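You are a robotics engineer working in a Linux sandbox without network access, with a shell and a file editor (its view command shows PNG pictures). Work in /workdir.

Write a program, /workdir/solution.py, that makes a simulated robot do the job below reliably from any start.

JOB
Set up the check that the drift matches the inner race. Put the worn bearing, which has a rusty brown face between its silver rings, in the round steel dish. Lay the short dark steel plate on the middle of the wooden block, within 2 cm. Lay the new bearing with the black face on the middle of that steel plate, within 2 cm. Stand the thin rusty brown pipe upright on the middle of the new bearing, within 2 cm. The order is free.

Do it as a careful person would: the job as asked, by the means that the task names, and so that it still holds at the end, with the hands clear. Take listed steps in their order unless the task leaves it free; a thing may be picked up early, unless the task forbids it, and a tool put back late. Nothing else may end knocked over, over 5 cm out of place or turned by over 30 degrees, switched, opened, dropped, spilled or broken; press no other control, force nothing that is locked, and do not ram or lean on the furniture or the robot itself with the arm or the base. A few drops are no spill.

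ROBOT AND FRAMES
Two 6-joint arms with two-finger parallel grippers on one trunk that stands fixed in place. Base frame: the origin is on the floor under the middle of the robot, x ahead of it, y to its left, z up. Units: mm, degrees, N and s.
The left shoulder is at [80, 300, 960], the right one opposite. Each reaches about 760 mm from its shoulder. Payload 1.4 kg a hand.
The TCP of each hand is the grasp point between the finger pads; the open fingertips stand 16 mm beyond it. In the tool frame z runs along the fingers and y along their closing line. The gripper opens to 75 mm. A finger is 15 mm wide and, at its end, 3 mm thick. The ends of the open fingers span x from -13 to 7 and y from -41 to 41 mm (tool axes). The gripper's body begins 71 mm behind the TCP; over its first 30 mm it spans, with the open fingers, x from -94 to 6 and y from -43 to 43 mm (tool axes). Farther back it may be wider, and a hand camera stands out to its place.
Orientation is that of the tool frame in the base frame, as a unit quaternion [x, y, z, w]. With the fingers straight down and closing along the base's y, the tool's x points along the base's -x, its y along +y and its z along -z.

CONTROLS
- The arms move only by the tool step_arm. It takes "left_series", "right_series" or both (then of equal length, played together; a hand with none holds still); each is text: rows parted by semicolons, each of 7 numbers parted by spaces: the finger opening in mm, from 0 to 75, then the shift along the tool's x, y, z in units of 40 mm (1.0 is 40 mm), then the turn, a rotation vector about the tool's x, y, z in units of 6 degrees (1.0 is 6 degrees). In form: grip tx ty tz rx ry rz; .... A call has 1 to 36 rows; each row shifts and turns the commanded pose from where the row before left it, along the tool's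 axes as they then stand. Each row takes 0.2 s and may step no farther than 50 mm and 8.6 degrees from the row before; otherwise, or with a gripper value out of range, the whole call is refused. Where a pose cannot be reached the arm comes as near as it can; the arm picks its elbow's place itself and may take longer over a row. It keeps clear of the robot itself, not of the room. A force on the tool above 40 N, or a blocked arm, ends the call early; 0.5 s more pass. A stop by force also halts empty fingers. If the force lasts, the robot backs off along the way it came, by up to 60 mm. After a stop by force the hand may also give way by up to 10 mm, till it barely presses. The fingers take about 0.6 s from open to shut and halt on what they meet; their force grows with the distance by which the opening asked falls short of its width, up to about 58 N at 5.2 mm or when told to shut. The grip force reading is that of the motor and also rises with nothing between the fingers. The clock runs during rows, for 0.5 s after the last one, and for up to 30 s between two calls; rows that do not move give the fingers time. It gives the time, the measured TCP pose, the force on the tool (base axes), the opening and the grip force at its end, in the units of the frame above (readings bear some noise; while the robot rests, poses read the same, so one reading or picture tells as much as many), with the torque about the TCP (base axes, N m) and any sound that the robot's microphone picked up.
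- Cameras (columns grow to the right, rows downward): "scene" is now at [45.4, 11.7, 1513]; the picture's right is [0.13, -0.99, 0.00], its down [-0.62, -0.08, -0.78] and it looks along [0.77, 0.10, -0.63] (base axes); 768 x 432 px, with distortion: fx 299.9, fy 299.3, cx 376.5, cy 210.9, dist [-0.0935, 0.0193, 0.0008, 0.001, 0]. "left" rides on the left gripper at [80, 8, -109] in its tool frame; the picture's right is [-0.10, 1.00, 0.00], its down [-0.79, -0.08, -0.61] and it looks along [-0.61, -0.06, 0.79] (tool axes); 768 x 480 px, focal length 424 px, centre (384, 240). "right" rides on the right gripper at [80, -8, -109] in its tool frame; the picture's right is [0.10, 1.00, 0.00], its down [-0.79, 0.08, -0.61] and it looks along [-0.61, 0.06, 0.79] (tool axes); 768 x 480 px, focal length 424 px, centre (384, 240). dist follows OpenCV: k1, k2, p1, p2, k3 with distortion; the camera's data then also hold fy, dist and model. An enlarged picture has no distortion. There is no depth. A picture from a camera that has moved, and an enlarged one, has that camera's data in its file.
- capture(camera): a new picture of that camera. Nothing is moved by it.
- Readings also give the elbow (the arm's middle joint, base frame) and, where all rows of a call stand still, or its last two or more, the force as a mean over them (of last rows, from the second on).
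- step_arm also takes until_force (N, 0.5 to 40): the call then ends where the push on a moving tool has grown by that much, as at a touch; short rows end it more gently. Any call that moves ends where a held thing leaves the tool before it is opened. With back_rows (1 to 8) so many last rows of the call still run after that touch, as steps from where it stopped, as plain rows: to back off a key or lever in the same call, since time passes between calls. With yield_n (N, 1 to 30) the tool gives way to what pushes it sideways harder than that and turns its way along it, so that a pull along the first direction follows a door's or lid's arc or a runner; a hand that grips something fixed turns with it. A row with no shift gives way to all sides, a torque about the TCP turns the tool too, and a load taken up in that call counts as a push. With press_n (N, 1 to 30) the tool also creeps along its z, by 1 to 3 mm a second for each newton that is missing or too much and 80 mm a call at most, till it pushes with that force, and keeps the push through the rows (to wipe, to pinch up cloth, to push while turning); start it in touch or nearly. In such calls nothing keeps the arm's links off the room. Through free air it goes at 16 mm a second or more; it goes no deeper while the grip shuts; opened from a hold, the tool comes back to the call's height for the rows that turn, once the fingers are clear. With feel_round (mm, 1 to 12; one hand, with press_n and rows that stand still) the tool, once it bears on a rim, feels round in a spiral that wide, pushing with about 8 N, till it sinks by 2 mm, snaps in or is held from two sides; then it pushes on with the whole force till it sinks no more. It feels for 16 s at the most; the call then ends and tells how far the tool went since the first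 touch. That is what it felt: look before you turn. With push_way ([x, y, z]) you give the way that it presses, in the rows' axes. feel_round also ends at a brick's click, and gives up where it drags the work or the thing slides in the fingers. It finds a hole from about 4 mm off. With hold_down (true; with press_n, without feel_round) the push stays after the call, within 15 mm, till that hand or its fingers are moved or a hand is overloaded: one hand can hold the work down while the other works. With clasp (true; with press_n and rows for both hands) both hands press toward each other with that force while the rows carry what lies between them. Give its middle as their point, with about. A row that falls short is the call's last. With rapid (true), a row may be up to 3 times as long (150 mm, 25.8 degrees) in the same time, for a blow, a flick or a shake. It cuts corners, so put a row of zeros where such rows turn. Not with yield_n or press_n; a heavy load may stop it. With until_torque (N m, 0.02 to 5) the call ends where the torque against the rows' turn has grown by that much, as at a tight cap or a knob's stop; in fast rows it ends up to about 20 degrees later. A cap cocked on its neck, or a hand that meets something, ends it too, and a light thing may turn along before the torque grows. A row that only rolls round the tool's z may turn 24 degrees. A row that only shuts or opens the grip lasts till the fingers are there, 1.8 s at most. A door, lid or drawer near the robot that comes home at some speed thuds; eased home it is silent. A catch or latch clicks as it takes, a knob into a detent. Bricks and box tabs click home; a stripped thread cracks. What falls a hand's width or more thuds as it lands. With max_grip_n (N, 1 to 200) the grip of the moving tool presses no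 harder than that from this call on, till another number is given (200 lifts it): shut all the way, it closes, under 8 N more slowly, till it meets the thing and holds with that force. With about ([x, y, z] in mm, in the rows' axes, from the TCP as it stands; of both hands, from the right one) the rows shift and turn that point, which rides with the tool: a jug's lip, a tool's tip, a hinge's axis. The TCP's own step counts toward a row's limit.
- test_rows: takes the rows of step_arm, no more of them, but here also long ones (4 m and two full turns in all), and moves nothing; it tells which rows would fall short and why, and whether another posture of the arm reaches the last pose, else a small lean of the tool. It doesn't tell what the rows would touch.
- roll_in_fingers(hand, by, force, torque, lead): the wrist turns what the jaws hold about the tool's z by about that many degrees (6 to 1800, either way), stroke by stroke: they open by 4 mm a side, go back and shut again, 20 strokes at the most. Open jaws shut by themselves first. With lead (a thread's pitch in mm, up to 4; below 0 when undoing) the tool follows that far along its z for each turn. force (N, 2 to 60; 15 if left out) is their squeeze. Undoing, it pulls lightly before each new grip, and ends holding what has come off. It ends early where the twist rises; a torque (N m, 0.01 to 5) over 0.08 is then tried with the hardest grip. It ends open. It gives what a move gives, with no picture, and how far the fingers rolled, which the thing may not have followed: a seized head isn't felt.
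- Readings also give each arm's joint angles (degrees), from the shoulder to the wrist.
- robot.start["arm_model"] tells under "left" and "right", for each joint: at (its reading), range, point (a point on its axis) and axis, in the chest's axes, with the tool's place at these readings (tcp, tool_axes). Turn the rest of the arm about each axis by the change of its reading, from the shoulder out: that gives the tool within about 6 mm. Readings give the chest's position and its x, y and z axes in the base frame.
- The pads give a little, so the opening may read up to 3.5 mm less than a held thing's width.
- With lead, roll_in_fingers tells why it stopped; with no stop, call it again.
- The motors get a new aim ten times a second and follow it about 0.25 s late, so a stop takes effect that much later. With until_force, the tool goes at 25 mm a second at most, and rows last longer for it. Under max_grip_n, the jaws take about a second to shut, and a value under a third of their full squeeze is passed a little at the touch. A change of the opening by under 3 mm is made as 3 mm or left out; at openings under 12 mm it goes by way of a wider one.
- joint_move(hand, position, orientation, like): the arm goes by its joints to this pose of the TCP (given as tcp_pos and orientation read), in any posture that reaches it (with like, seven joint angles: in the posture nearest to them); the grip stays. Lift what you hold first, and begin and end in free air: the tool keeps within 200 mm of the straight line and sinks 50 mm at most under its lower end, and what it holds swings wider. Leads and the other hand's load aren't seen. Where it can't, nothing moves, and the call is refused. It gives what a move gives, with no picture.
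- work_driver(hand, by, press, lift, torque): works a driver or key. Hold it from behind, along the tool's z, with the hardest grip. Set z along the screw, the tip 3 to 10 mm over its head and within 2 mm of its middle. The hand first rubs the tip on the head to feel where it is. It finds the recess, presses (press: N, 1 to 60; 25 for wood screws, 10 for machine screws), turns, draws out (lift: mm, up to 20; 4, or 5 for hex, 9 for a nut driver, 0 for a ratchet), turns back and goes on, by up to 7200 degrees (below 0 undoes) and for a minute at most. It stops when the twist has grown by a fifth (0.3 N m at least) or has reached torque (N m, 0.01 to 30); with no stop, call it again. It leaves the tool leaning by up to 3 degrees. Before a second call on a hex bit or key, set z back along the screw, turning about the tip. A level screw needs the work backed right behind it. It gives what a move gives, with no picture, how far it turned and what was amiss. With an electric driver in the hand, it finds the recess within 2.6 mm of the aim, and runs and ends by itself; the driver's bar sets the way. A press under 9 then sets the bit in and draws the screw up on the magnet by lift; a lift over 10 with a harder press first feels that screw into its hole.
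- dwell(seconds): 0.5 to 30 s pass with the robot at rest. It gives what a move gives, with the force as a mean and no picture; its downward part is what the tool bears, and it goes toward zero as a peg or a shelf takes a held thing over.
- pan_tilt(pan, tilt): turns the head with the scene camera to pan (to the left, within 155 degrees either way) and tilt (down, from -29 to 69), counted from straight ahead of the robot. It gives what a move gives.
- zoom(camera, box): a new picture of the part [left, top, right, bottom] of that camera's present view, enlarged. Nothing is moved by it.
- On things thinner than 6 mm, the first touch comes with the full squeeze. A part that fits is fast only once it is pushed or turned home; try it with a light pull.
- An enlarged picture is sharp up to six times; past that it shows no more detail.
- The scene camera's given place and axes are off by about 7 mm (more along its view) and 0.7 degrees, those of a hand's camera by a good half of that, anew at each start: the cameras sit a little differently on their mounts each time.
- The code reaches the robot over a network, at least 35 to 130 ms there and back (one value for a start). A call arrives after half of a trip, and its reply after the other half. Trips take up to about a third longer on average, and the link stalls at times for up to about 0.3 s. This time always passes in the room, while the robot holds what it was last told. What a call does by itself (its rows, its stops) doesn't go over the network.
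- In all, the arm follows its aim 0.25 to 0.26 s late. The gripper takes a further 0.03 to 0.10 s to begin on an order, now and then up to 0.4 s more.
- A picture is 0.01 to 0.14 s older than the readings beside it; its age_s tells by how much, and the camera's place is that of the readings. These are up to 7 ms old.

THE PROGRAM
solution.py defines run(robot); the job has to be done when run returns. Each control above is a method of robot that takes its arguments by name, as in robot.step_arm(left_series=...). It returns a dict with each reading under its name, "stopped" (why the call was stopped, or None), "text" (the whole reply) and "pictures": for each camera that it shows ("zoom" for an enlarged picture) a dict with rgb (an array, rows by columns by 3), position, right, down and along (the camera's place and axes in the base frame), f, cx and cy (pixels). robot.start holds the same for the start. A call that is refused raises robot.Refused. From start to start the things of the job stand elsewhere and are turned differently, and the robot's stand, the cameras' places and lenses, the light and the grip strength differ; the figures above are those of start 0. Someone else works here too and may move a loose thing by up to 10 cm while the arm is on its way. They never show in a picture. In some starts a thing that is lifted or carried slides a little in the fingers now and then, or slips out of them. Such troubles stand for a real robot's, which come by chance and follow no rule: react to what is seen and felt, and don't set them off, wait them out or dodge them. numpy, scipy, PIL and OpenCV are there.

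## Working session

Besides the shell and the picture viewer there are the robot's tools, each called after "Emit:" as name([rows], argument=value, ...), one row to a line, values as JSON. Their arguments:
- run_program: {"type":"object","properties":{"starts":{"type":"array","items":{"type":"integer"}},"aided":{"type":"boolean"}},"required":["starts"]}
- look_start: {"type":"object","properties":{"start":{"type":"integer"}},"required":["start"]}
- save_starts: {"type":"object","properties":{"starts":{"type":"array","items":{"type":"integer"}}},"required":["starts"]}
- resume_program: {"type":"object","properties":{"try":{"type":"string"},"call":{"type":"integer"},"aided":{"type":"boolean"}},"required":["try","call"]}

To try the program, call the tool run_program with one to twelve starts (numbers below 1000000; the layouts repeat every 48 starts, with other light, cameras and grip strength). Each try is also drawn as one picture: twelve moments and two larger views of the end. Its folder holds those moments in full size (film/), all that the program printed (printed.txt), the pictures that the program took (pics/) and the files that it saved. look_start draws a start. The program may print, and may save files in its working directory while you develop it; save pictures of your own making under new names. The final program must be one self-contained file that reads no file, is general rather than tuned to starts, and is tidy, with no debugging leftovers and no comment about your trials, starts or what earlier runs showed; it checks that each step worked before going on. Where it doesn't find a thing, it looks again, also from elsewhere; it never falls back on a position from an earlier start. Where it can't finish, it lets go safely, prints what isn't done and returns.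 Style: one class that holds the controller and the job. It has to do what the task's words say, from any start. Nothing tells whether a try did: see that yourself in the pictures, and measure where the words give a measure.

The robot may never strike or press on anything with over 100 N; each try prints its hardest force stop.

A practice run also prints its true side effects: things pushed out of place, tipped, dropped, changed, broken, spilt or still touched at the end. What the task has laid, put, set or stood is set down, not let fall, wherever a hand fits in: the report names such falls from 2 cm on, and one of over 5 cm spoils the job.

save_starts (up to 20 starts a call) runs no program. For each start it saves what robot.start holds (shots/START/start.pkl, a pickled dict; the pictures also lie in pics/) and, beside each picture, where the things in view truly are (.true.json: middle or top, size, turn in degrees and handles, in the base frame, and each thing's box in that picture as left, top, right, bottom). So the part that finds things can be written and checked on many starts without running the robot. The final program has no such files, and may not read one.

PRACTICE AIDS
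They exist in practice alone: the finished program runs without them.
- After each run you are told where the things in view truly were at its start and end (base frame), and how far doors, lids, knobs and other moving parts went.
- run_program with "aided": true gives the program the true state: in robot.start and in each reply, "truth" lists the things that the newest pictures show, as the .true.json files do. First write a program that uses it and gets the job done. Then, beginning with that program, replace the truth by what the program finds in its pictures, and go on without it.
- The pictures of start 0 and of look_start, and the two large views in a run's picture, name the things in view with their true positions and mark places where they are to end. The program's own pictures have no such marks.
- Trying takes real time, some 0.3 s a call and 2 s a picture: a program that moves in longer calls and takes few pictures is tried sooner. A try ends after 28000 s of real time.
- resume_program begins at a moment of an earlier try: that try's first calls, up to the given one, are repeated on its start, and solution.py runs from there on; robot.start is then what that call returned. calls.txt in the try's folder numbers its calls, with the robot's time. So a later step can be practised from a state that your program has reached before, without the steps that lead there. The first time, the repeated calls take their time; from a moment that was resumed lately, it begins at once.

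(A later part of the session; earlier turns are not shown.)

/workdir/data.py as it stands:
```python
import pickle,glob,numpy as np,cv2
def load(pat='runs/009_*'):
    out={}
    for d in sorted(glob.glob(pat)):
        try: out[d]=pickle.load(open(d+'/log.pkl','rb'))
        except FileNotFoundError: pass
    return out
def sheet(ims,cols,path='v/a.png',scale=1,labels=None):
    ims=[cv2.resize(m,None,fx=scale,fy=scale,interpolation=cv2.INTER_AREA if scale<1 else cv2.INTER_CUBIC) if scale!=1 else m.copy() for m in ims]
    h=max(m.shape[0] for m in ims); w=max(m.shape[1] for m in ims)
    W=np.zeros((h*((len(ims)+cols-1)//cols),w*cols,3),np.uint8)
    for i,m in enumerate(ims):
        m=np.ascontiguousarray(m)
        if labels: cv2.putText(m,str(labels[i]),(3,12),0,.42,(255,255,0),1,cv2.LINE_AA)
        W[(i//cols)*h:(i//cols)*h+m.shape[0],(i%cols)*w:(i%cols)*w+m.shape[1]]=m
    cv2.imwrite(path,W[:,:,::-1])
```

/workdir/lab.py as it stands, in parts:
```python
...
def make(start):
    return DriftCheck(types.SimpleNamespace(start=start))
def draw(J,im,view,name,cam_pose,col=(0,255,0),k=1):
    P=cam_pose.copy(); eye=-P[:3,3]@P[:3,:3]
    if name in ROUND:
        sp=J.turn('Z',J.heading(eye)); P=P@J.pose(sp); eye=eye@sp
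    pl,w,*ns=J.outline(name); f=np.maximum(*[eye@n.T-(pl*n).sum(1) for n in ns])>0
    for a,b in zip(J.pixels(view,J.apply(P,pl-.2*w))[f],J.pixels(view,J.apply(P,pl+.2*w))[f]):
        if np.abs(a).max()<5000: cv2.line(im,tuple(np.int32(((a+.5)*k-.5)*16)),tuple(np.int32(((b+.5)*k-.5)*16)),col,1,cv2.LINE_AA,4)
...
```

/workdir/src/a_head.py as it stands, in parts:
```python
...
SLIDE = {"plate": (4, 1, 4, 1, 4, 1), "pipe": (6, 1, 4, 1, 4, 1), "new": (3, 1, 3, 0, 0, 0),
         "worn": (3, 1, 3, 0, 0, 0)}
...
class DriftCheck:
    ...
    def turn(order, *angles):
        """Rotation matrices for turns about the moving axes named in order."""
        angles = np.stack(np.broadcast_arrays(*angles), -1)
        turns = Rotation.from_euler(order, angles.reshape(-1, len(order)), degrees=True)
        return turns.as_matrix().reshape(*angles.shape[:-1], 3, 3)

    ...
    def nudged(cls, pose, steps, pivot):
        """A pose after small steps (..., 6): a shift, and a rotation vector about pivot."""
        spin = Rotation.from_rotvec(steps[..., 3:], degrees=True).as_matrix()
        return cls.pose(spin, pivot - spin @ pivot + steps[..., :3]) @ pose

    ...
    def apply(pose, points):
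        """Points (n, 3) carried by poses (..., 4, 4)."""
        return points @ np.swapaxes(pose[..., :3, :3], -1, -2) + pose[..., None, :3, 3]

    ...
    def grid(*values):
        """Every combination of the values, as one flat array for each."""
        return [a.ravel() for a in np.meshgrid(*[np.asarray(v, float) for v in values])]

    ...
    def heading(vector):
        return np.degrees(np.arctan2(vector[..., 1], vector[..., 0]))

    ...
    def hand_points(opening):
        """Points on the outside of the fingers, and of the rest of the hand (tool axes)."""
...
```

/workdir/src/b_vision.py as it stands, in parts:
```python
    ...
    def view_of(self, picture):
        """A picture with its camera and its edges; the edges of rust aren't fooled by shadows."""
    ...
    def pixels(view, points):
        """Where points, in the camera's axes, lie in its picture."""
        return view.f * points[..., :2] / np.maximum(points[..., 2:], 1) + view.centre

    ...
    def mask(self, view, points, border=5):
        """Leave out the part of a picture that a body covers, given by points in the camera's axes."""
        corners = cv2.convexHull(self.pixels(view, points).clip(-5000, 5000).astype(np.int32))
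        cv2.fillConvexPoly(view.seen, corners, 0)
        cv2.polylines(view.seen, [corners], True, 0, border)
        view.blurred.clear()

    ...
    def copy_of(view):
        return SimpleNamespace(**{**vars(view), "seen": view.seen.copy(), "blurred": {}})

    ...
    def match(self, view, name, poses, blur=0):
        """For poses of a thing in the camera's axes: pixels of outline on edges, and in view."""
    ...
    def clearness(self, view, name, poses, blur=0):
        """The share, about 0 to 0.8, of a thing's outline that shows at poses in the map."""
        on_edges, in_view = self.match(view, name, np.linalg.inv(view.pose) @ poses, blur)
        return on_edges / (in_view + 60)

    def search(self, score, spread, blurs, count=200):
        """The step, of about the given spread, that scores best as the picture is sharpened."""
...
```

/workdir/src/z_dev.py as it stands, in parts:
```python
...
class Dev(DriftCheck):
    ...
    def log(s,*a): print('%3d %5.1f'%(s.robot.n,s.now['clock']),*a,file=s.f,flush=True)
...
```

```bash
cd /workdir && cat > sd.py <<'EOF'
from lab import *
import data
st=pickle.load(open('shots/0/start.pkl','rb'))
J=make(st)
def load(path):
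    d=pickle.load(open(path,'rb')); vs=[]
    for v in d['views']:
        P=v['pose']
        w=J.view_of(dict(rgb=v['rgb'],right=P[:3,0],down=P[:3,1],along=P[:3,2],position=P[:3,3],f=v['f'],cx=v['centre'][0],cy=v['centre'][1]))
        w.seen=v['seen'].astype(np.float32); vs.append(w)
    d['views']=vs; return d
def show(d,H,k=2,box=None,i=1,mask=True):
    v=d['views'][i]; im=(v.rgb*((.6+.4*v.seen[...,None]) if mask else 1)).astype(np.uint8); im=cv2.resize(im,None,fx=k,fy=k,interpolation=cv2.INTER_CUBIC)
    if H is not None: draw(J,im,v,'pipe',np.linalg.inv(v.pose)@d['tool']@H,(0,255,255),k)
    c=J.pixels(v,J.apply(np.linalg.inv(v.pose)@d['tool']@d['hold'],np.zeros((1,3))))[0]
    x=int(np.clip(c[0]*k-130*k,0,im.shape[1]-260*k)); return im[:,x:x+260*k,::-1]
if __name__=='__main__':
    ims=[]
    for p in ('123/side267','123/side277','106/side223'):
        d=load('runs/027_start'+p+'.pkl'); ims+= [show(d,None,1,mask=False),show(d,None,1)]
    cv2.imwrite('v/s.png',cv2.resize(np.hstack(ims),None,fx=1.25,fy=1.25,interpolation=cv2.INTER_CUBIC))
EOF
python3 sd.py
```

```text
(no output)
```

View /workdir/v/s.png

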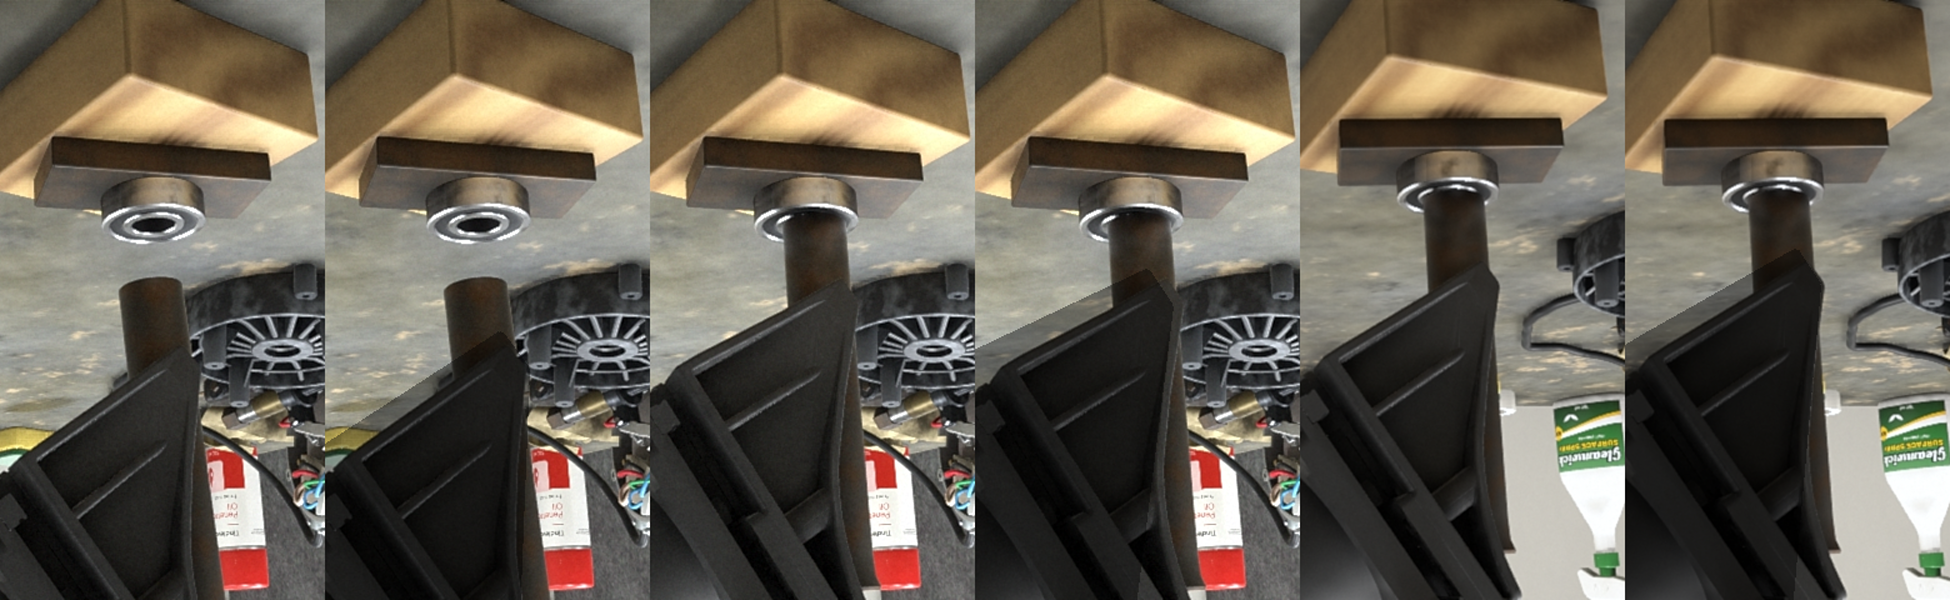

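```bash
cd /workdir && cat > sd2.py <<'EOF'
from sd import *
import sys
files=sorted(glob.glob('runs/027_start*/side*.pkl'))
def fit(d,variant):
    own,side=d['views']; side=J.copy_of(side); tool,hold=d['tool'],d['hold']
    T=np.linalg.inv(side.pose)@tool
    if 'none' in variant: side.seen[:]=1
    if 'sh' in variant:
        side.seen[:]=1; s=float(variant.split('sh')[1][:2])
        f=J.hand_points(23)[0]; f=f.copy(); f[f[:,0]<5,0]+=s; f[:,0]=np.minimum(f[:,0],6)
        for part in (f[f[:,1]>0],f[f[:,1]<0]): J.mask(side,J.apply(T,part),1)
    mid=hold[:3,3]
    den=[J.match(v,'pipe',np.linalg.inv(v.pose)@tool@hold[None])[1][0]+60 for v in (own,side)]
    def score(steps,blur):
        P=tool@J.nudged(hold,steps,mid)
        if 'fix' in variant: return np.mean([J.match(v,'pipe',np.linalg.inv(v.pose)@P,blur)[0]/n for v,n in zip((own,side),den)],0)
        return np.mean([J.clearness(v,'pipe',P,blur) for v in (own,side)],0)
    steps=np.array([J.search(score,SLIDE['pipe'],(6,3,1.5,0,0)) for _ in range(6)])
    c=score(steps,0); H=J.nudged(hold,steps[np.argmax(c)],mid)
    return H,c.max()
def err(d,H):
    P=d['tool']@H; A=J.turn('Z',J.heading(d['tool'][:3,2])); T=d['truth']
    mid=(P[:3,3]-d['things']['new'][:3,3])@A; true=(T['pipe'][1]-T['new'][1])@A
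    tilt=np.degrees(P[:3,2]@A)[:2]
    return np.r_[mid-true,np.hypot(*tilt)-T['pipe'][3]],tilt
if __name__=='__main__':
    for variant in sys.argv[1:]:
        E=[]
        for p in files:
            d=load(p); H,c=fit(d,variant); e,t=err(d,H); E.append(e)
            if abs(e[0])>2.5 or abs(e[3])>2.5: print('   ',p[14:-4],e,t,'%.2f'%c)
        E=np.array(E); print(variant,'mean',E.mean(0),'rms',np.sqrt((E**2).mean(0)),flush=True)
EOF
(OMP_NUM_THREADS=1 python3 sd2.py cur none sh08 > v/a.txt &  OMP_NUM_THREADS=1 python3 sd2.py fix sh08fix sh04 > v/b.txt; wait); cat v/a.txt v/b.txt
```

```text
    106/side175 [-4.7 -0.1 -0.   4.9] [-5.9  0.3] 0.51
    106/side191 [-3.8 -0.7 -2.7  2.6] [-3.6 -0.3] 0.52
    106/side207 [-3.4 -0.  -0.   4.2] [-5.2  0.3] 0.49
    106/side223 [-3.  -0.5 -4.   3.9] [-4.9 -0.2] 0.50
    106/side241 [-3.5 -0.1 -0.   4.2] [-5.1 -0.1] 0.51
    106/side271 [-7.1 -0.6 -0.2  5.6] [-6.6  0.4] 0.51
    106/side288 [-6.6 -0.2 -1.7  5.9] [-7.9  0.2] 0.50
    123/side206 [-6.1 -0.7 -3.5  7.5] [-7.4 -0.4] 0.51
    123/side215 [-4.7 -1.4  1.2 -1.8] [-2.2  0.2] 0.58
    123/side225 [-5.2 -0.7 -2.9  4.8] [-5.7  0.5] 0.49
    123/side234 [-5.3 -0.3  1.5 -1.2] [-1.8  0. ] 0.55
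    123/side240 [-6.  -0.5 -3.6 -3.6] [-1.3 -0.1] 0.54
    123/side258 [-4.5  0.3 -4.5  4.8] [-5.8 -0.6] 0.52
    123/side277 [-6.4  0.3  0.6  5.7] [-5.7  0.3] 0.49
cur mean [-1.3 -0.5 -0.6  0.9] rms [2.7 0.9 1.5 2.4]
    106/side175 [-4.6 -0.1 -0.1  4.9] [-5.9  0.3] 0.41
    106/side198 [-3.2 -0.5  0.3  2.6] [-3.6  0.1] 0.47
    106/side241 [-3.6 -0.1 -0.2  4.4] [-5.4 -0.1] 0.41
    123/side196 [ 8.7 -0.  -0.9 -7.7] [-2.3  0.2] 0.43
    123/side215 [-4.6 -1.3  1.1 -1.5] [-2.5  0.2] 0.50
    123/side240 [-6.1 -0.7 -3.4 -4.3] [-0.7 -0.3] 0.42
none mean [-0.2 -0.4 -0.5 -0. ] rms [1.9 0.9 1.3 1.6]
    106/side175 [-4.6 -0.   0.1  4. ] [-5.   0.3] 0.47
    106/side191 [-3.6 -0.7 -2.8  2.5] [-3.5 -0.2] 0.48
    106/side207 [-3.5 -0.  -0.   4.1] [-5.1  0.3] 0.46
    106/side223 [-3.  -0.7 -0.7  3.3] [-4.3 -0.1] 0.45
    106/side241 [-3.6 -0.1 -0.1  4.2] [-5.2 -0.1] 0.47
    106/side271 [-7.  -0.8 -0.   5.6] [-6.6  0.2] 0.47
    106/side288 [-6.7 -0.2 -1.5  5.2] [-7.2  0.3] 0.46
    123/side206 [-6.9 -0.8  0.3  6.3] [-6.3 -0.2] 0.48
    123/side225 [-5.4 -0.9 -0.1  4.3] [-5.3  0.2] 0.44
    123/side240 [-6.  -0.6 -3.5 -4. ] [-1.  -0.1] 0.50
    123/side248 [-4.8  0.4  0.9 -3.1] [-1.9  0.2] 0.54
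    123/side258 [-4.4  0.4 -4.4  4.9] [-5.9 -0.5] 0.47
    123/side277 [-6.4  0.2  0.6  5.6] [-5.6  0.2] 0.46
sh08 mean [-1.2 -0.5 -0.4  0.9] rms [2.7 0.9 1.3 2.3]
    106/side288 [-4.1  1.  -2.6  5.3] [-7.2  1.3] 0.62
    123/side196 [15.1  1.5 -2.3 -5.9] [3.8 1.6] 0.60
    123/side277 [-6.8  1.2  0.8  5.9] [-5.9  1. ] 0.59
fix mean [-0.1  0.9 -0.8  0.6] rms [2.4 1.3 1.6 1.6]
    106/side175 [-4.6  1.5 -2.   4.4] [-5.  2.] 0.64
    106/side207 [-4.   1.1 -1.9  4.8] [-5.5  1.7] 0.56
    106/side241 [-4.3  1.1  0.1  4.2] [-5.1  1. ] 0.64
    106/side288 [-4.1  1.  -2.6  5.4] [-7.3  1.3] 0.60
    106/side307 [-5.3  0.2 -0.3  7. ] [-7. -0.] 0.58
    122/side195 [ 1.6  2.9 -1.   2.8] [0.9 2.7] 0.67
    123/side196 [15.   1.5 -2.3 -6. ] [3.7 1.6] 0.61
    123/side206 [-7.   0.9 -3.2  7.3] [-7.2  1.5] 0.59
    123/side215 [-5.2  0.2  1.1 -0.8] [-2.9  1.3] 0.58
    123/side225 [-5.9  1.1 -2.7  6.2] [-6.8  2.4] 0.58
    123/side234 [-5.9  1.6  1.4 -0.1] [-2.3  1.8] 0.60
    123/side240 [-6.5  0.7 -3.3 -3.1] [-1.5  1.2] 0.63
    123/side248 [-5.   2.3  0.5 -2.1] [-2.3  1.8] 0.57
    123/side277 [-6.8  1.2  0.8  5.9] [-5.8  1. ] 0.56
sh08fix mean [-1.1  1.  -0.9  1. ] rms [3.4 1.4 1.8 2.6]
    106/side175 [-4.9 -0.1 -0.   4.8] [-5.8  0.3] 0.48
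    106/side191 [-3.6 -0.9 -2.8  2.5] [-3.5 -0.5] 0.50
    106/side207 [-3.5 -0.  -0.   4.2] [-5.1  0.3] 0.47
    106/side223 [-3.1 -0.5 -0.7  3.3] [-4.3  0.1] 0.46
    106/side241 [-5.3 -0.  -0.3  6.5] [-7.5 -0.1] 0.48
    106/side271 [-7.1 -0.6 -0.2  5.6] [-6.6  0.4] 0.48
    106/side288 [-7.  -0.2 -1.8  6.2] [-8.2  0.2] 0.47
    123/side206 [-6.9 -0.9  0.3  6.2] [-6.2 -0.2] 0.49
    123/side215 [-4.6 -1.5  1.1 -1.6] [-2.4 -0. ] 0.55
    123/side225 [-5.5 -0.9 -0.4  5.6] [-6.6  0.1] 0.44
    123/side240 [-6.  -0.5 -3.5 -4. ] [-1.  -0.1] 0.50
    123/side248 [-5.4  0.5  1.2 -3.8] [-1.2  0.3] 0.55
    123/side258 [-4.4  0.5 -4.3  5. ] [-6.  -0.4] 0.48
    123/side267 [-5.1  0.1  0.  -1.9] [-2.1  0.4] 0.56
    123/side277 [-6.4  0.3  0.6  5.7] [-5.7  0.2] 0.47
sh04 mean [-1.4 -0.5 -0.4  0.9] rms [2.9 1.  1.3 2.5]
```

```bash
cd /workdir && cat > sd3.py <<'EOF'
from sd2 import *
ims=[]
for p in ('106/side175','123/side277'):
    d=load('runs/027_start'+p+'.pkl'); H,c=fit(d,'sh08'); P=d['tool']@H
    A=J.turn('Z',J.heading(d['tool'][:3,2])); foot=P[:3,3]-67.5*P[:3,2]
    own,side=d['views']; side2=J.copy_of(side); side2.seen[:]=1
    print(p,'foot',(foot-d['things']['new'][:3,3])@A)
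    for lean in range(-2,10):
        row=[]
        for v in (own,side,side2):
            st=np.array([np.r_[A[:,0]*s+[0,0,z],A[:,1]*lean] for s in np.arange(-3,3.1,.5) for z in np.arange(-4,4.1,1)])
            c=J.clearness(v,'pipe',J.nudged(P,st,foot)); b=np.argmax(c); row.append('%.2f s%.1f z%.0f'%(c[b],st[b,:3]@A[:,0],st[b,2]))
        print(lean,row)
    Ht=np.linalg.inv(d['tool'])@J.nudged(P,np.r_[0,0,0,A[:,1]*5.5],foot)
    ims+=[show(d,H,2,mask=False),show(d,Ht,2,mask=False)]
cv2.imwrite('v/s.png',np.hstack(ims))
EOF
python3 sd3.py
```

```text
106/side175 foot [1.2 0.6 6.9]
-2 ['0.61 s1.5 z0', '0.37 s0.0 z1', '0.18 s0.0 z2']
-1 ['0.62 s0.5 z0', '0.41 s1.0 z1', '0.20 s1.0 z1']
0 ['0.64 s0.0 z0', '0.42 s0.0 z-3', '0.22 s0.0 z1']
1 ['0.65 s3.0 z-1', '0.38 s-1.0 z1', '0.20 s-1.5 z1']
2 ['0.66 s2.0 z-1', '0.34 s-1.0 z1', '0.17 s-0.5 z-2']
3 ['0.66 s1.5 z-1', '0.35 s-1.0 z1', '0.19 s-0.5 z2']
4 ['0.66 s1.0 z-1', '0.42 s-0.5 z1', '0.26 s-0.5 z1']
5 ['0.66 s0.5 z-1', '0.47 s-2.0 z1', '0.28 s-2.0 z1']
6 ['0.66 s0.0 z-1', '0.33 s-3.0 z2', '0.19 s-2.5 z1']
7 ['0.64 s-0.5 z-1', '0.19 s-2.0 z3', '0.14 s-2.5 z1']
8 ['0.63 s-1.0 z-1', '0.21 s-2.5 z1', '0.15 s-3.0 z2']
9 ['0.61 s-1.5 z-1', '0.20 s-3.0 z2', '0.14 s-3.0 z2']
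123/side277 foot [3.2 2.1 7.4]
-2 ['0.61 s0.5 z0', '0.32 s1.0 z-4', '0.19 s3.0 z-4']
-1 ['0.61 s0.5 z0', '0.38 s1.5 z-3', '0.22 s1.5 z-3']
0 ['0.61 s0.0 z0', '0.37 s0.0 z0', '0.21 s0.5 z-3']
1 ['0.60 s-1.0 z0', '0.32 s0.0 z0', '0.17 s0.5 z0']
2 ['0.60 s-1.5 z0', '0.27 s0.0 z-4', '0.16 s1.0 z-4']
3 ['0.59 s-2.0 z0', '0.26 s-0.5 z1', '0.18 s0.5 z-4']
4 ['0.59 s-1.0 z-1', '0.27 s0.0 z-4', '0.19 s0.0 z-4']
5 ['0.59 s-1.5 z-1', '0.37 s0.0 z0', '0.26 s0.0 z0']
6 ['0.59 s-2.0 z-1', '0.34 s-1.5 z2', '0.25 s-0.5 z0']
7 ['0.59 s-1.0 z-4', '0.26 s-2.5 z2', '0.20 s-2.0 z0']
8 ['0.60 s-1.5 z-4', '0.24 s-1.0 z2', '0.18 s-1.5 z2']
9 ['0.60 s-2.0 z-4', '0.19 s-2.5 z2', '0.14 s-2.5 z2']
```

View /workdir/v/s.png

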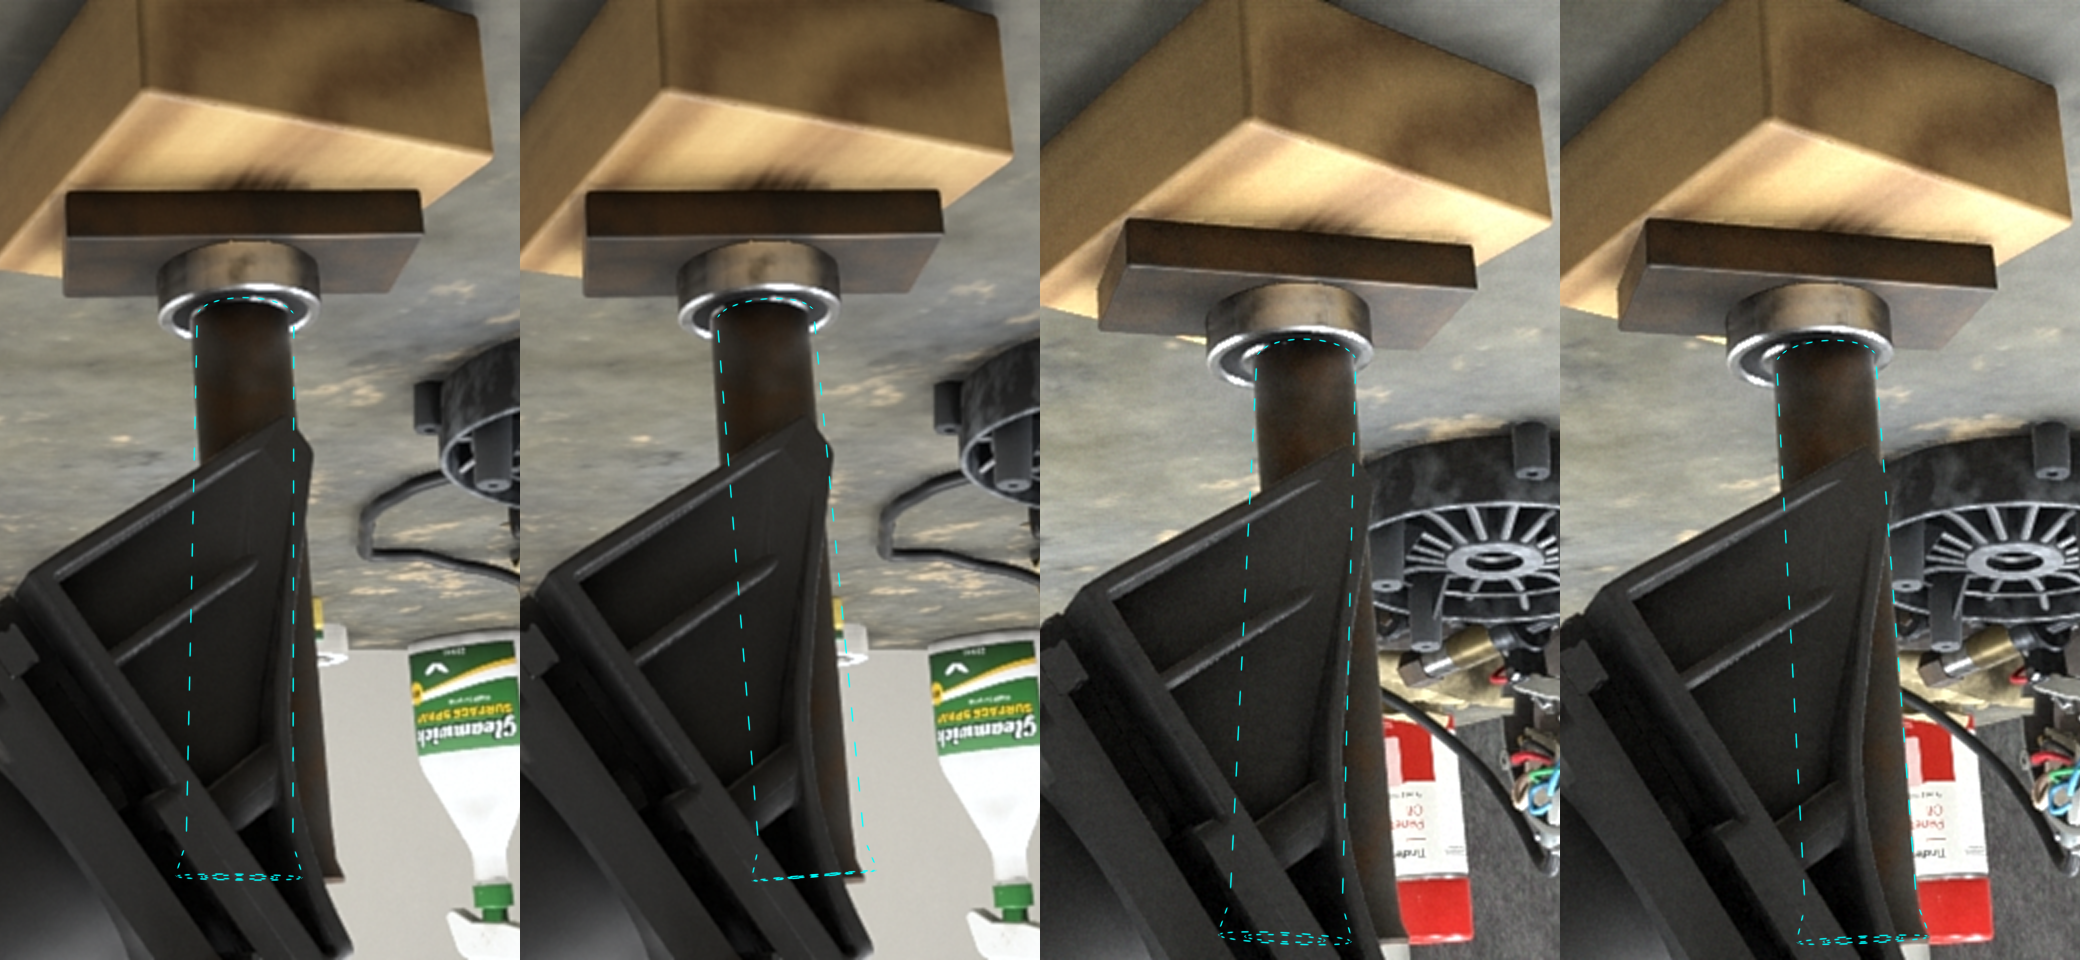

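```bash
cd /workdir && cat > sd4.py <<'EOF'
from sd2 import *
def emap(tone,soft):
    across, down = (cv2.Sobel(tone, -1, *order, scale=1 / 8).reshape(*tone.shape[:2], -1) for order in ((1, 0), (0, 1)))
    edges = np.dstack([(across ** 2 - down ** 2).mean(2), (2 * across * down).mean(2)])
    strength = np.sqrt((across ** 2 + down ** 2).mean(2))[..., None]
    return edges / ((strength + 1e-6) * (strength + soft))
def fit(d,soft=None,mask='cur',pivot='mid',gain=1,n=6):
    own,side=d['views']; side=J.copy_of(side); tool,hold=d['tool'],d['hold']
    T=np.linalg.inv(side.pose)@tool
    if mask=='none': side.seen[:]=1
    if soft: side.rust=gain*emap(np.log(cv2.GaussianBlur(side.rgb,(0,0),0.7)+25),soft)
    mid=hold[:3,3]-(67.5*hold[:3,2] if pivot=='foot' else 0)
    def score(steps,blur):
        P=tool@J.nudged(hold,steps,mid)
        return np.mean([J.clearness(v,'pipe',P,blur) for v in (own,side)],0)
    steps=np.array([J.search(score,SLIDE['pipe'],(6,3,1.5,0,0)) for _ in range(n)])
    c=score(steps,0); H=J.nudged(hold,steps[np.argmax(c)],mid)
    return H,c.max()
if __name__=='__main__':
    for variant in sys.argv[1:]:
        E=[];bad=[]
        for p in files:
            d=load(p); H,c=eval('fit(d,%s)'%variant); e,t=err(d,H); E.append(e)
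            if abs(e[0])>2.5 or abs(e[3])>2.5: bad.append('%s(%.0f,%.0f)'%(p[14:-4].replace('/side','/'),e[0],e[3]))
        E=np.array(E); print(variant,'mean',E.mean(0),'rms',np.sqrt((E**2).mean(0)),*bad,flush=True)
EOF
(OMP_NUM_THREADS=1 python3 sd4.py "0.035" "0.15,gain=1.6" "0.15,'none',gain=1.6" "0.035,'none'" "None,'none','foot'" > v/a.txt &  OMP_NUM_THREADS=1 python3 sd4.py "0.035,pivot='foot'" "0.15,pivot='foot',gain=1.6" "0.15,'none','foot',gain=1.6" "0.035,'none','foot'" "0.4,'none','foot',3" > v/b.txt; wait); cat v/a.txt v/b.txt
```

```text
0.035 mean [-1.1 -0.5 -0.6  1.1] rms [2.7 0.9 1.4 2.6] 106/175(-5,5) 106/191(-4,3) 106/207(-5,5) 106/223(-4,5) 106/241(-5,5) 106/271(-7,6) 106/288(-7,6) 123/206(-7,7) 123/225(-6,6) 123/240(-6,-4) 123/258(-5,5) 123/277(-7,6)
0.15,gain=1.6 mean [-0.9 -0.5 -0.7  1. ] rms [2.5 0.9 1.5 2.3] 106/175(-5,4) 106/191(-5,3) 106/207(-4,5) 106/223(-4,5) 106/241(-4,5) 123/206(-6,7) 123/225(-5,5) 123/240(-9,-1) 123/258(-5,5) 123/277(-6,6) 125/227(-5,5)
0.15,'none',gain=1.6 mean [-0.3 -0.4 -0.5 -0.1] rms [2.2 0.9 1.2 1.8] 123/196(8,-8) 123/215(-5,-1) 123/225(-6,5) 123/240(-6,-4) 123/248(-5,-3) 123/258(-4,4) 123/277(-6,6)
0.035,'none' mean [-0.9 -0.4 -0.4  0.3] rms [2.8 0.9 1.2 2.2] 106/175(-5,5) 106/207(-3,4) 106/241(-6,7) 123/196(9,-8) 123/215(-5,-1) 123/225(-6,5) 123/234(-6,-1) 123/240(-6,-4) 123/248(-5,-3) 123/258(-4,4) 123/267(-7,2) 123/277(-6,6)
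None,'none','foot' mean [-0.5 -0.4 -0.6  0.1] rms [1.8 0.9 1.3 1.4] 106/175(-5,5) 106/207(-3,4) 106/297(-4,-2) 123/225(-5,5) 123/240(-6,-4) 123/248(-5,-3) 123/267(-4,-0)
0.035,pivot='foot' mean [-1.2 -0.5 -0.6  1.2] rms [2.7 1.  1.4 2.6] 106/175(-5,5) 106/191(-4,3) 106/207(-5,5) 106/223(-3,3) 106/241(-5,5) 106/271(-7,6) 106/288(-7,6) 123/206(-7,7) 123/225(-5,5) 123/240(-6,-4) 123/258(-5,5) 123/277(-7,6) 125/211(-4,3) 125/217(-3,4)
0.15,pivot='foot',gain=1.6 mean [-1.1 -0.5 -0.7  1.2] rms [2.9 0.9 1.4 2.5] 106/175(-5,4) 106/191(-5,3) 106/207(-4,5) 106/223(-3,3) 106/241(-4,5) 106/271(-7,6) 106/288(-7,6) 123/206(-6,7) 123/225(-5,5) 123/240(-9,-1) 123/258(-5,5) 123/277(-6,6) 125/227(-5,5)
0.15,'none','foot',gain=1.6 mean [-0.4 -0.4 -0.5 -0. ] rms [2.  0.9 1.2 1.2] 123/215(-5,-1) 123/240(-6,-4) 123/248(-5,-3) 123/267(-7,2) 123/277(-6,6)
0.035,'none','foot' mean [-1.3 -0.4 -0.4  0.8] rms [2.9 0.9 1.2 2.3] 106/175(-5,5) 106/207(-3,4) 106/223(-3,3) 106/241(-6,7) 122/195(-7,8) 123/206(-7,6) 123/215(-5,-1) 123/225(-6,5) 123/240(-8,-2) 123/248(-5,-3) 123/258(-4,4) 123/267(-7,2) 123/277(-6,6)
0.4,'none','foot',3 mean [-0.2 -0.4 -0.5 -0. ] rms [1.7 0.9 1.2 1.1] 123/215(-5,-1) 123/240(-6,-4) 123/267(-5,-2) 123/277(-6,6)
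```

```bash
cd /workdir && cat > sd5.py <<'EOF'
from sd4 import *
def fit(d,soft=None,mask='none',gain=1,n=3,mix=0,sh=0):
    own,side=d['views']; side=J.copy_of(side); tool,hold=d['tool'],d['hold']
    T=np.linalg.inv(side.pose)@tool
    if mask=='none': side.seen[:]=1
    if sh:
        f=J.hand_points(23)[0]; f=f.copy(); f[f[:,0]<5,0]+=sh; f[:,0]=np.minimum(f[:,0],6)
        for part in (f[f[:,1]>0],f[f[:,1]<0]): J.mask(side,J.apply(T,part),1)
    if soft: side.rust=gain*emap(np.log(cv2.GaussianBlur(side.rgb,(0,0),0.7)+25),soft)+mix*side.rust
    mid=hold[:3,3]-67.5*hold[:3,2]
    def score(steps,blur):
        P=tool@J.nudged(hold,steps,mid)
        return np.mean([J.clearness(v,'pipe',P,blur) for v in (own,side)],0)
    steps=np.array([J.search(score,SLIDE['pipe'],(6,3,1.5,0,0)) for _ in range(n)])
    hold=J.nudged(hold,steps[np.argmax(score(steps,0))],mid); mid=hold[:3,3]-67.5*hold[:3,2]
    lean,shift=J.grid(np.arange(-12,12.1,.3),np.arange(-2.5,2.6,.5))
    steps=np.c_[np.outer(shift,np.cross((0,1,0),hold[:3,2])),np.outer(lean,(0,1,0))]
    hold=J.nudged(hold,steps[np.argmax(score(steps,0))],mid); mid=hold[:3,3]-67.5*hold[:3,2]
    step=J.search(score,(1,.5,1,.5,.3,.5),(0,0))
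    return J.nudged(hold,step,mid),score(step[None],0)[0]
if __name__=='__main__':
    for variant in sys.argv[1:]:
        E=[];bad=[]
        for p in files:
            d=load(p); H,c=eval('fit(d,%s)'%variant); e,t=err(d,H); E.append(e)
            if abs(e[0])>2.5 or abs(e[3])>2.5: bad.append('%s(%.0f,%.0f)'%(p[14:-4].replace('/side','/'),e[0],e[3]))
        E=np.array(E); print(variant,'mean',E.mean(0),'rms',np.sqrt((E**2).mean(0)),*bad,flush=True)
EOF
(OMP_NUM_THREADS=1 python3 sd5.py "None" "None,'cur'" "None,sh=8" "0.035" > v/a.txt &  OMP_NUM_THREADS=1 python3 sd5.py "0.15,gain=1.6" "0.4,gain=3"  "0.4,gain=1.5,mix=.5" "0.4,gain=3,sh=8" > v/b.txt; wait); cat v/a.txt v/b.txt
```

```text
None mean [-0.  -0.5 -0.6 -0. ] rms [0.9 0.9 1.4 0.6] 123/215(-5,-2)
None,'cur' mean [-1.  -0.6 -0.4  0.6] rms [2.4 1.  1.3 2. ] 106/191(-4,3) 106/207(-3,4) 106/241(-3,4) 106/288(-7,6) 123/206(-7,6) 123/215(-5,-2) 123/225(-5,5) 123/234(-5,-1) 123/240(-6,-4) 123/258(-4,5) 123/277(-6,6)
None,sh=8 mean [-0.9 -0.6 -0.4  0.7] rms [2.4 1.  1.2 2.3] 106/191(-4,3) 106/223(-3,3) 106/241(-4,4) 122/195(-7,10) 123/206(-7,6) 123/225(-5,4) 123/234(-5,-1) 123/240(-6,-4) 123/258(-4,4) 123/277(-6,6)
0.035 mean [-1.  -0.5 -0.4  0.6] rms [2.9 0.9 1.2 2.1] 106/241(-6,7) 118/228(-6,6) 123/206(-7,6) 123/215(-7,1) 123/225(-6,4) 123/234(-6,-1) 123/240(-8,-2) 123/267(-7,2) 123/277(-9,8)
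0.15,gain=1.6 mean [-0.2 -0.5 -0.5  0.2] rms [1.9 0.9 1.3 1.3] 123/234(-6,-1) 123/267(-7,2) 123/277(-8,9)
0.4,gain=3 mean [ 0.3 -0.5 -0.5  0.1] rms [0.7 0.9 1.3 0.5]
0.4,gain=1.5,mix=.5 mean [ 0.1 -0.5 -0.6  0.1] rms [1.  0.9 1.4 0.9] 123/277(-6,6)
0.4,gain=3,sh=8 mean [-0.  -0.6 -0.5  0.3] rms [1.4 1.  1.3 1.7] 122/195(-6,11) 123/277(-6,6)
```

```bash
cd /workdir && (OMP_NUM_THREADS=1 python3 sd5.py "None" "None" "None,n=2" "0.4,gain=2,mix=.4" "0.8,gain=5"  > v/a.txt &  OMP_NUM_THREADS=1 python3 sd5.py "0.4,gain=3" "0.4,gain=3,n=2"  "0.4,gain=1.5,mix=.7" "0.8,gain=3,mix=.5" "0.8,gain=2,mix=1"> v/b.txt; wait); cat v/a.txt v/b.txt
```

```text
None mean [-0.  -0.5 -0.6 -0. ] rms [0.9 0.9 1.4 0.6] 123/215(-5,-2)
None mean [-0.1 -0.5 -0.6 -0.1] rms [1.2 0.9 1.4 0.6] 123/215(-5,-1) 123/234(-6,-1)
None,n=2 mean [-0.2 -0.5 -0.5  0.2] rms [1.2 0.9 1.3 1. ] 106/191(-4,3) 106/198(-3,3) 106/241(-4,4) 123/215(-5,-2)
0.4,gain=2,mix=.4 mean [ 0.1 -0.5 -0.6 -0. ] rms [1.  0.9 1.4 0.5] 123/234(-6,-1)
0.8,gain=5 mean [ 0.3 -0.5 -0.5  0.1] rms [0.7 1.  1.3 0.5]
0.4,gain=3 mean [ 0.3 -0.5 -0.5  0.1] rms [0.7 0.9 1.2 0.5]
0.4,gain=3,n=2 mean [ 0.3 -0.5 -0.6  0. ] rms [0.7 0.9 1.4 0.5]
0.4,gain=1.5,mix=.7 mean [ 0.2 -0.5 -0.6  0. ] rms [0.7 1.  1.3 0.5]
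0.8,gain=3,mix=.5 mean [ 0.1 -0.5 -0.5  0. ] rms [1.  1.  1.3 0.5] 123/234(-6,-1)
0.8,gain=2,mix=1 mean [ 0.1 -0.5 -0.5  0. ] rms [1.  1.  1.3 0.5] 123/234(-5,-1)
```

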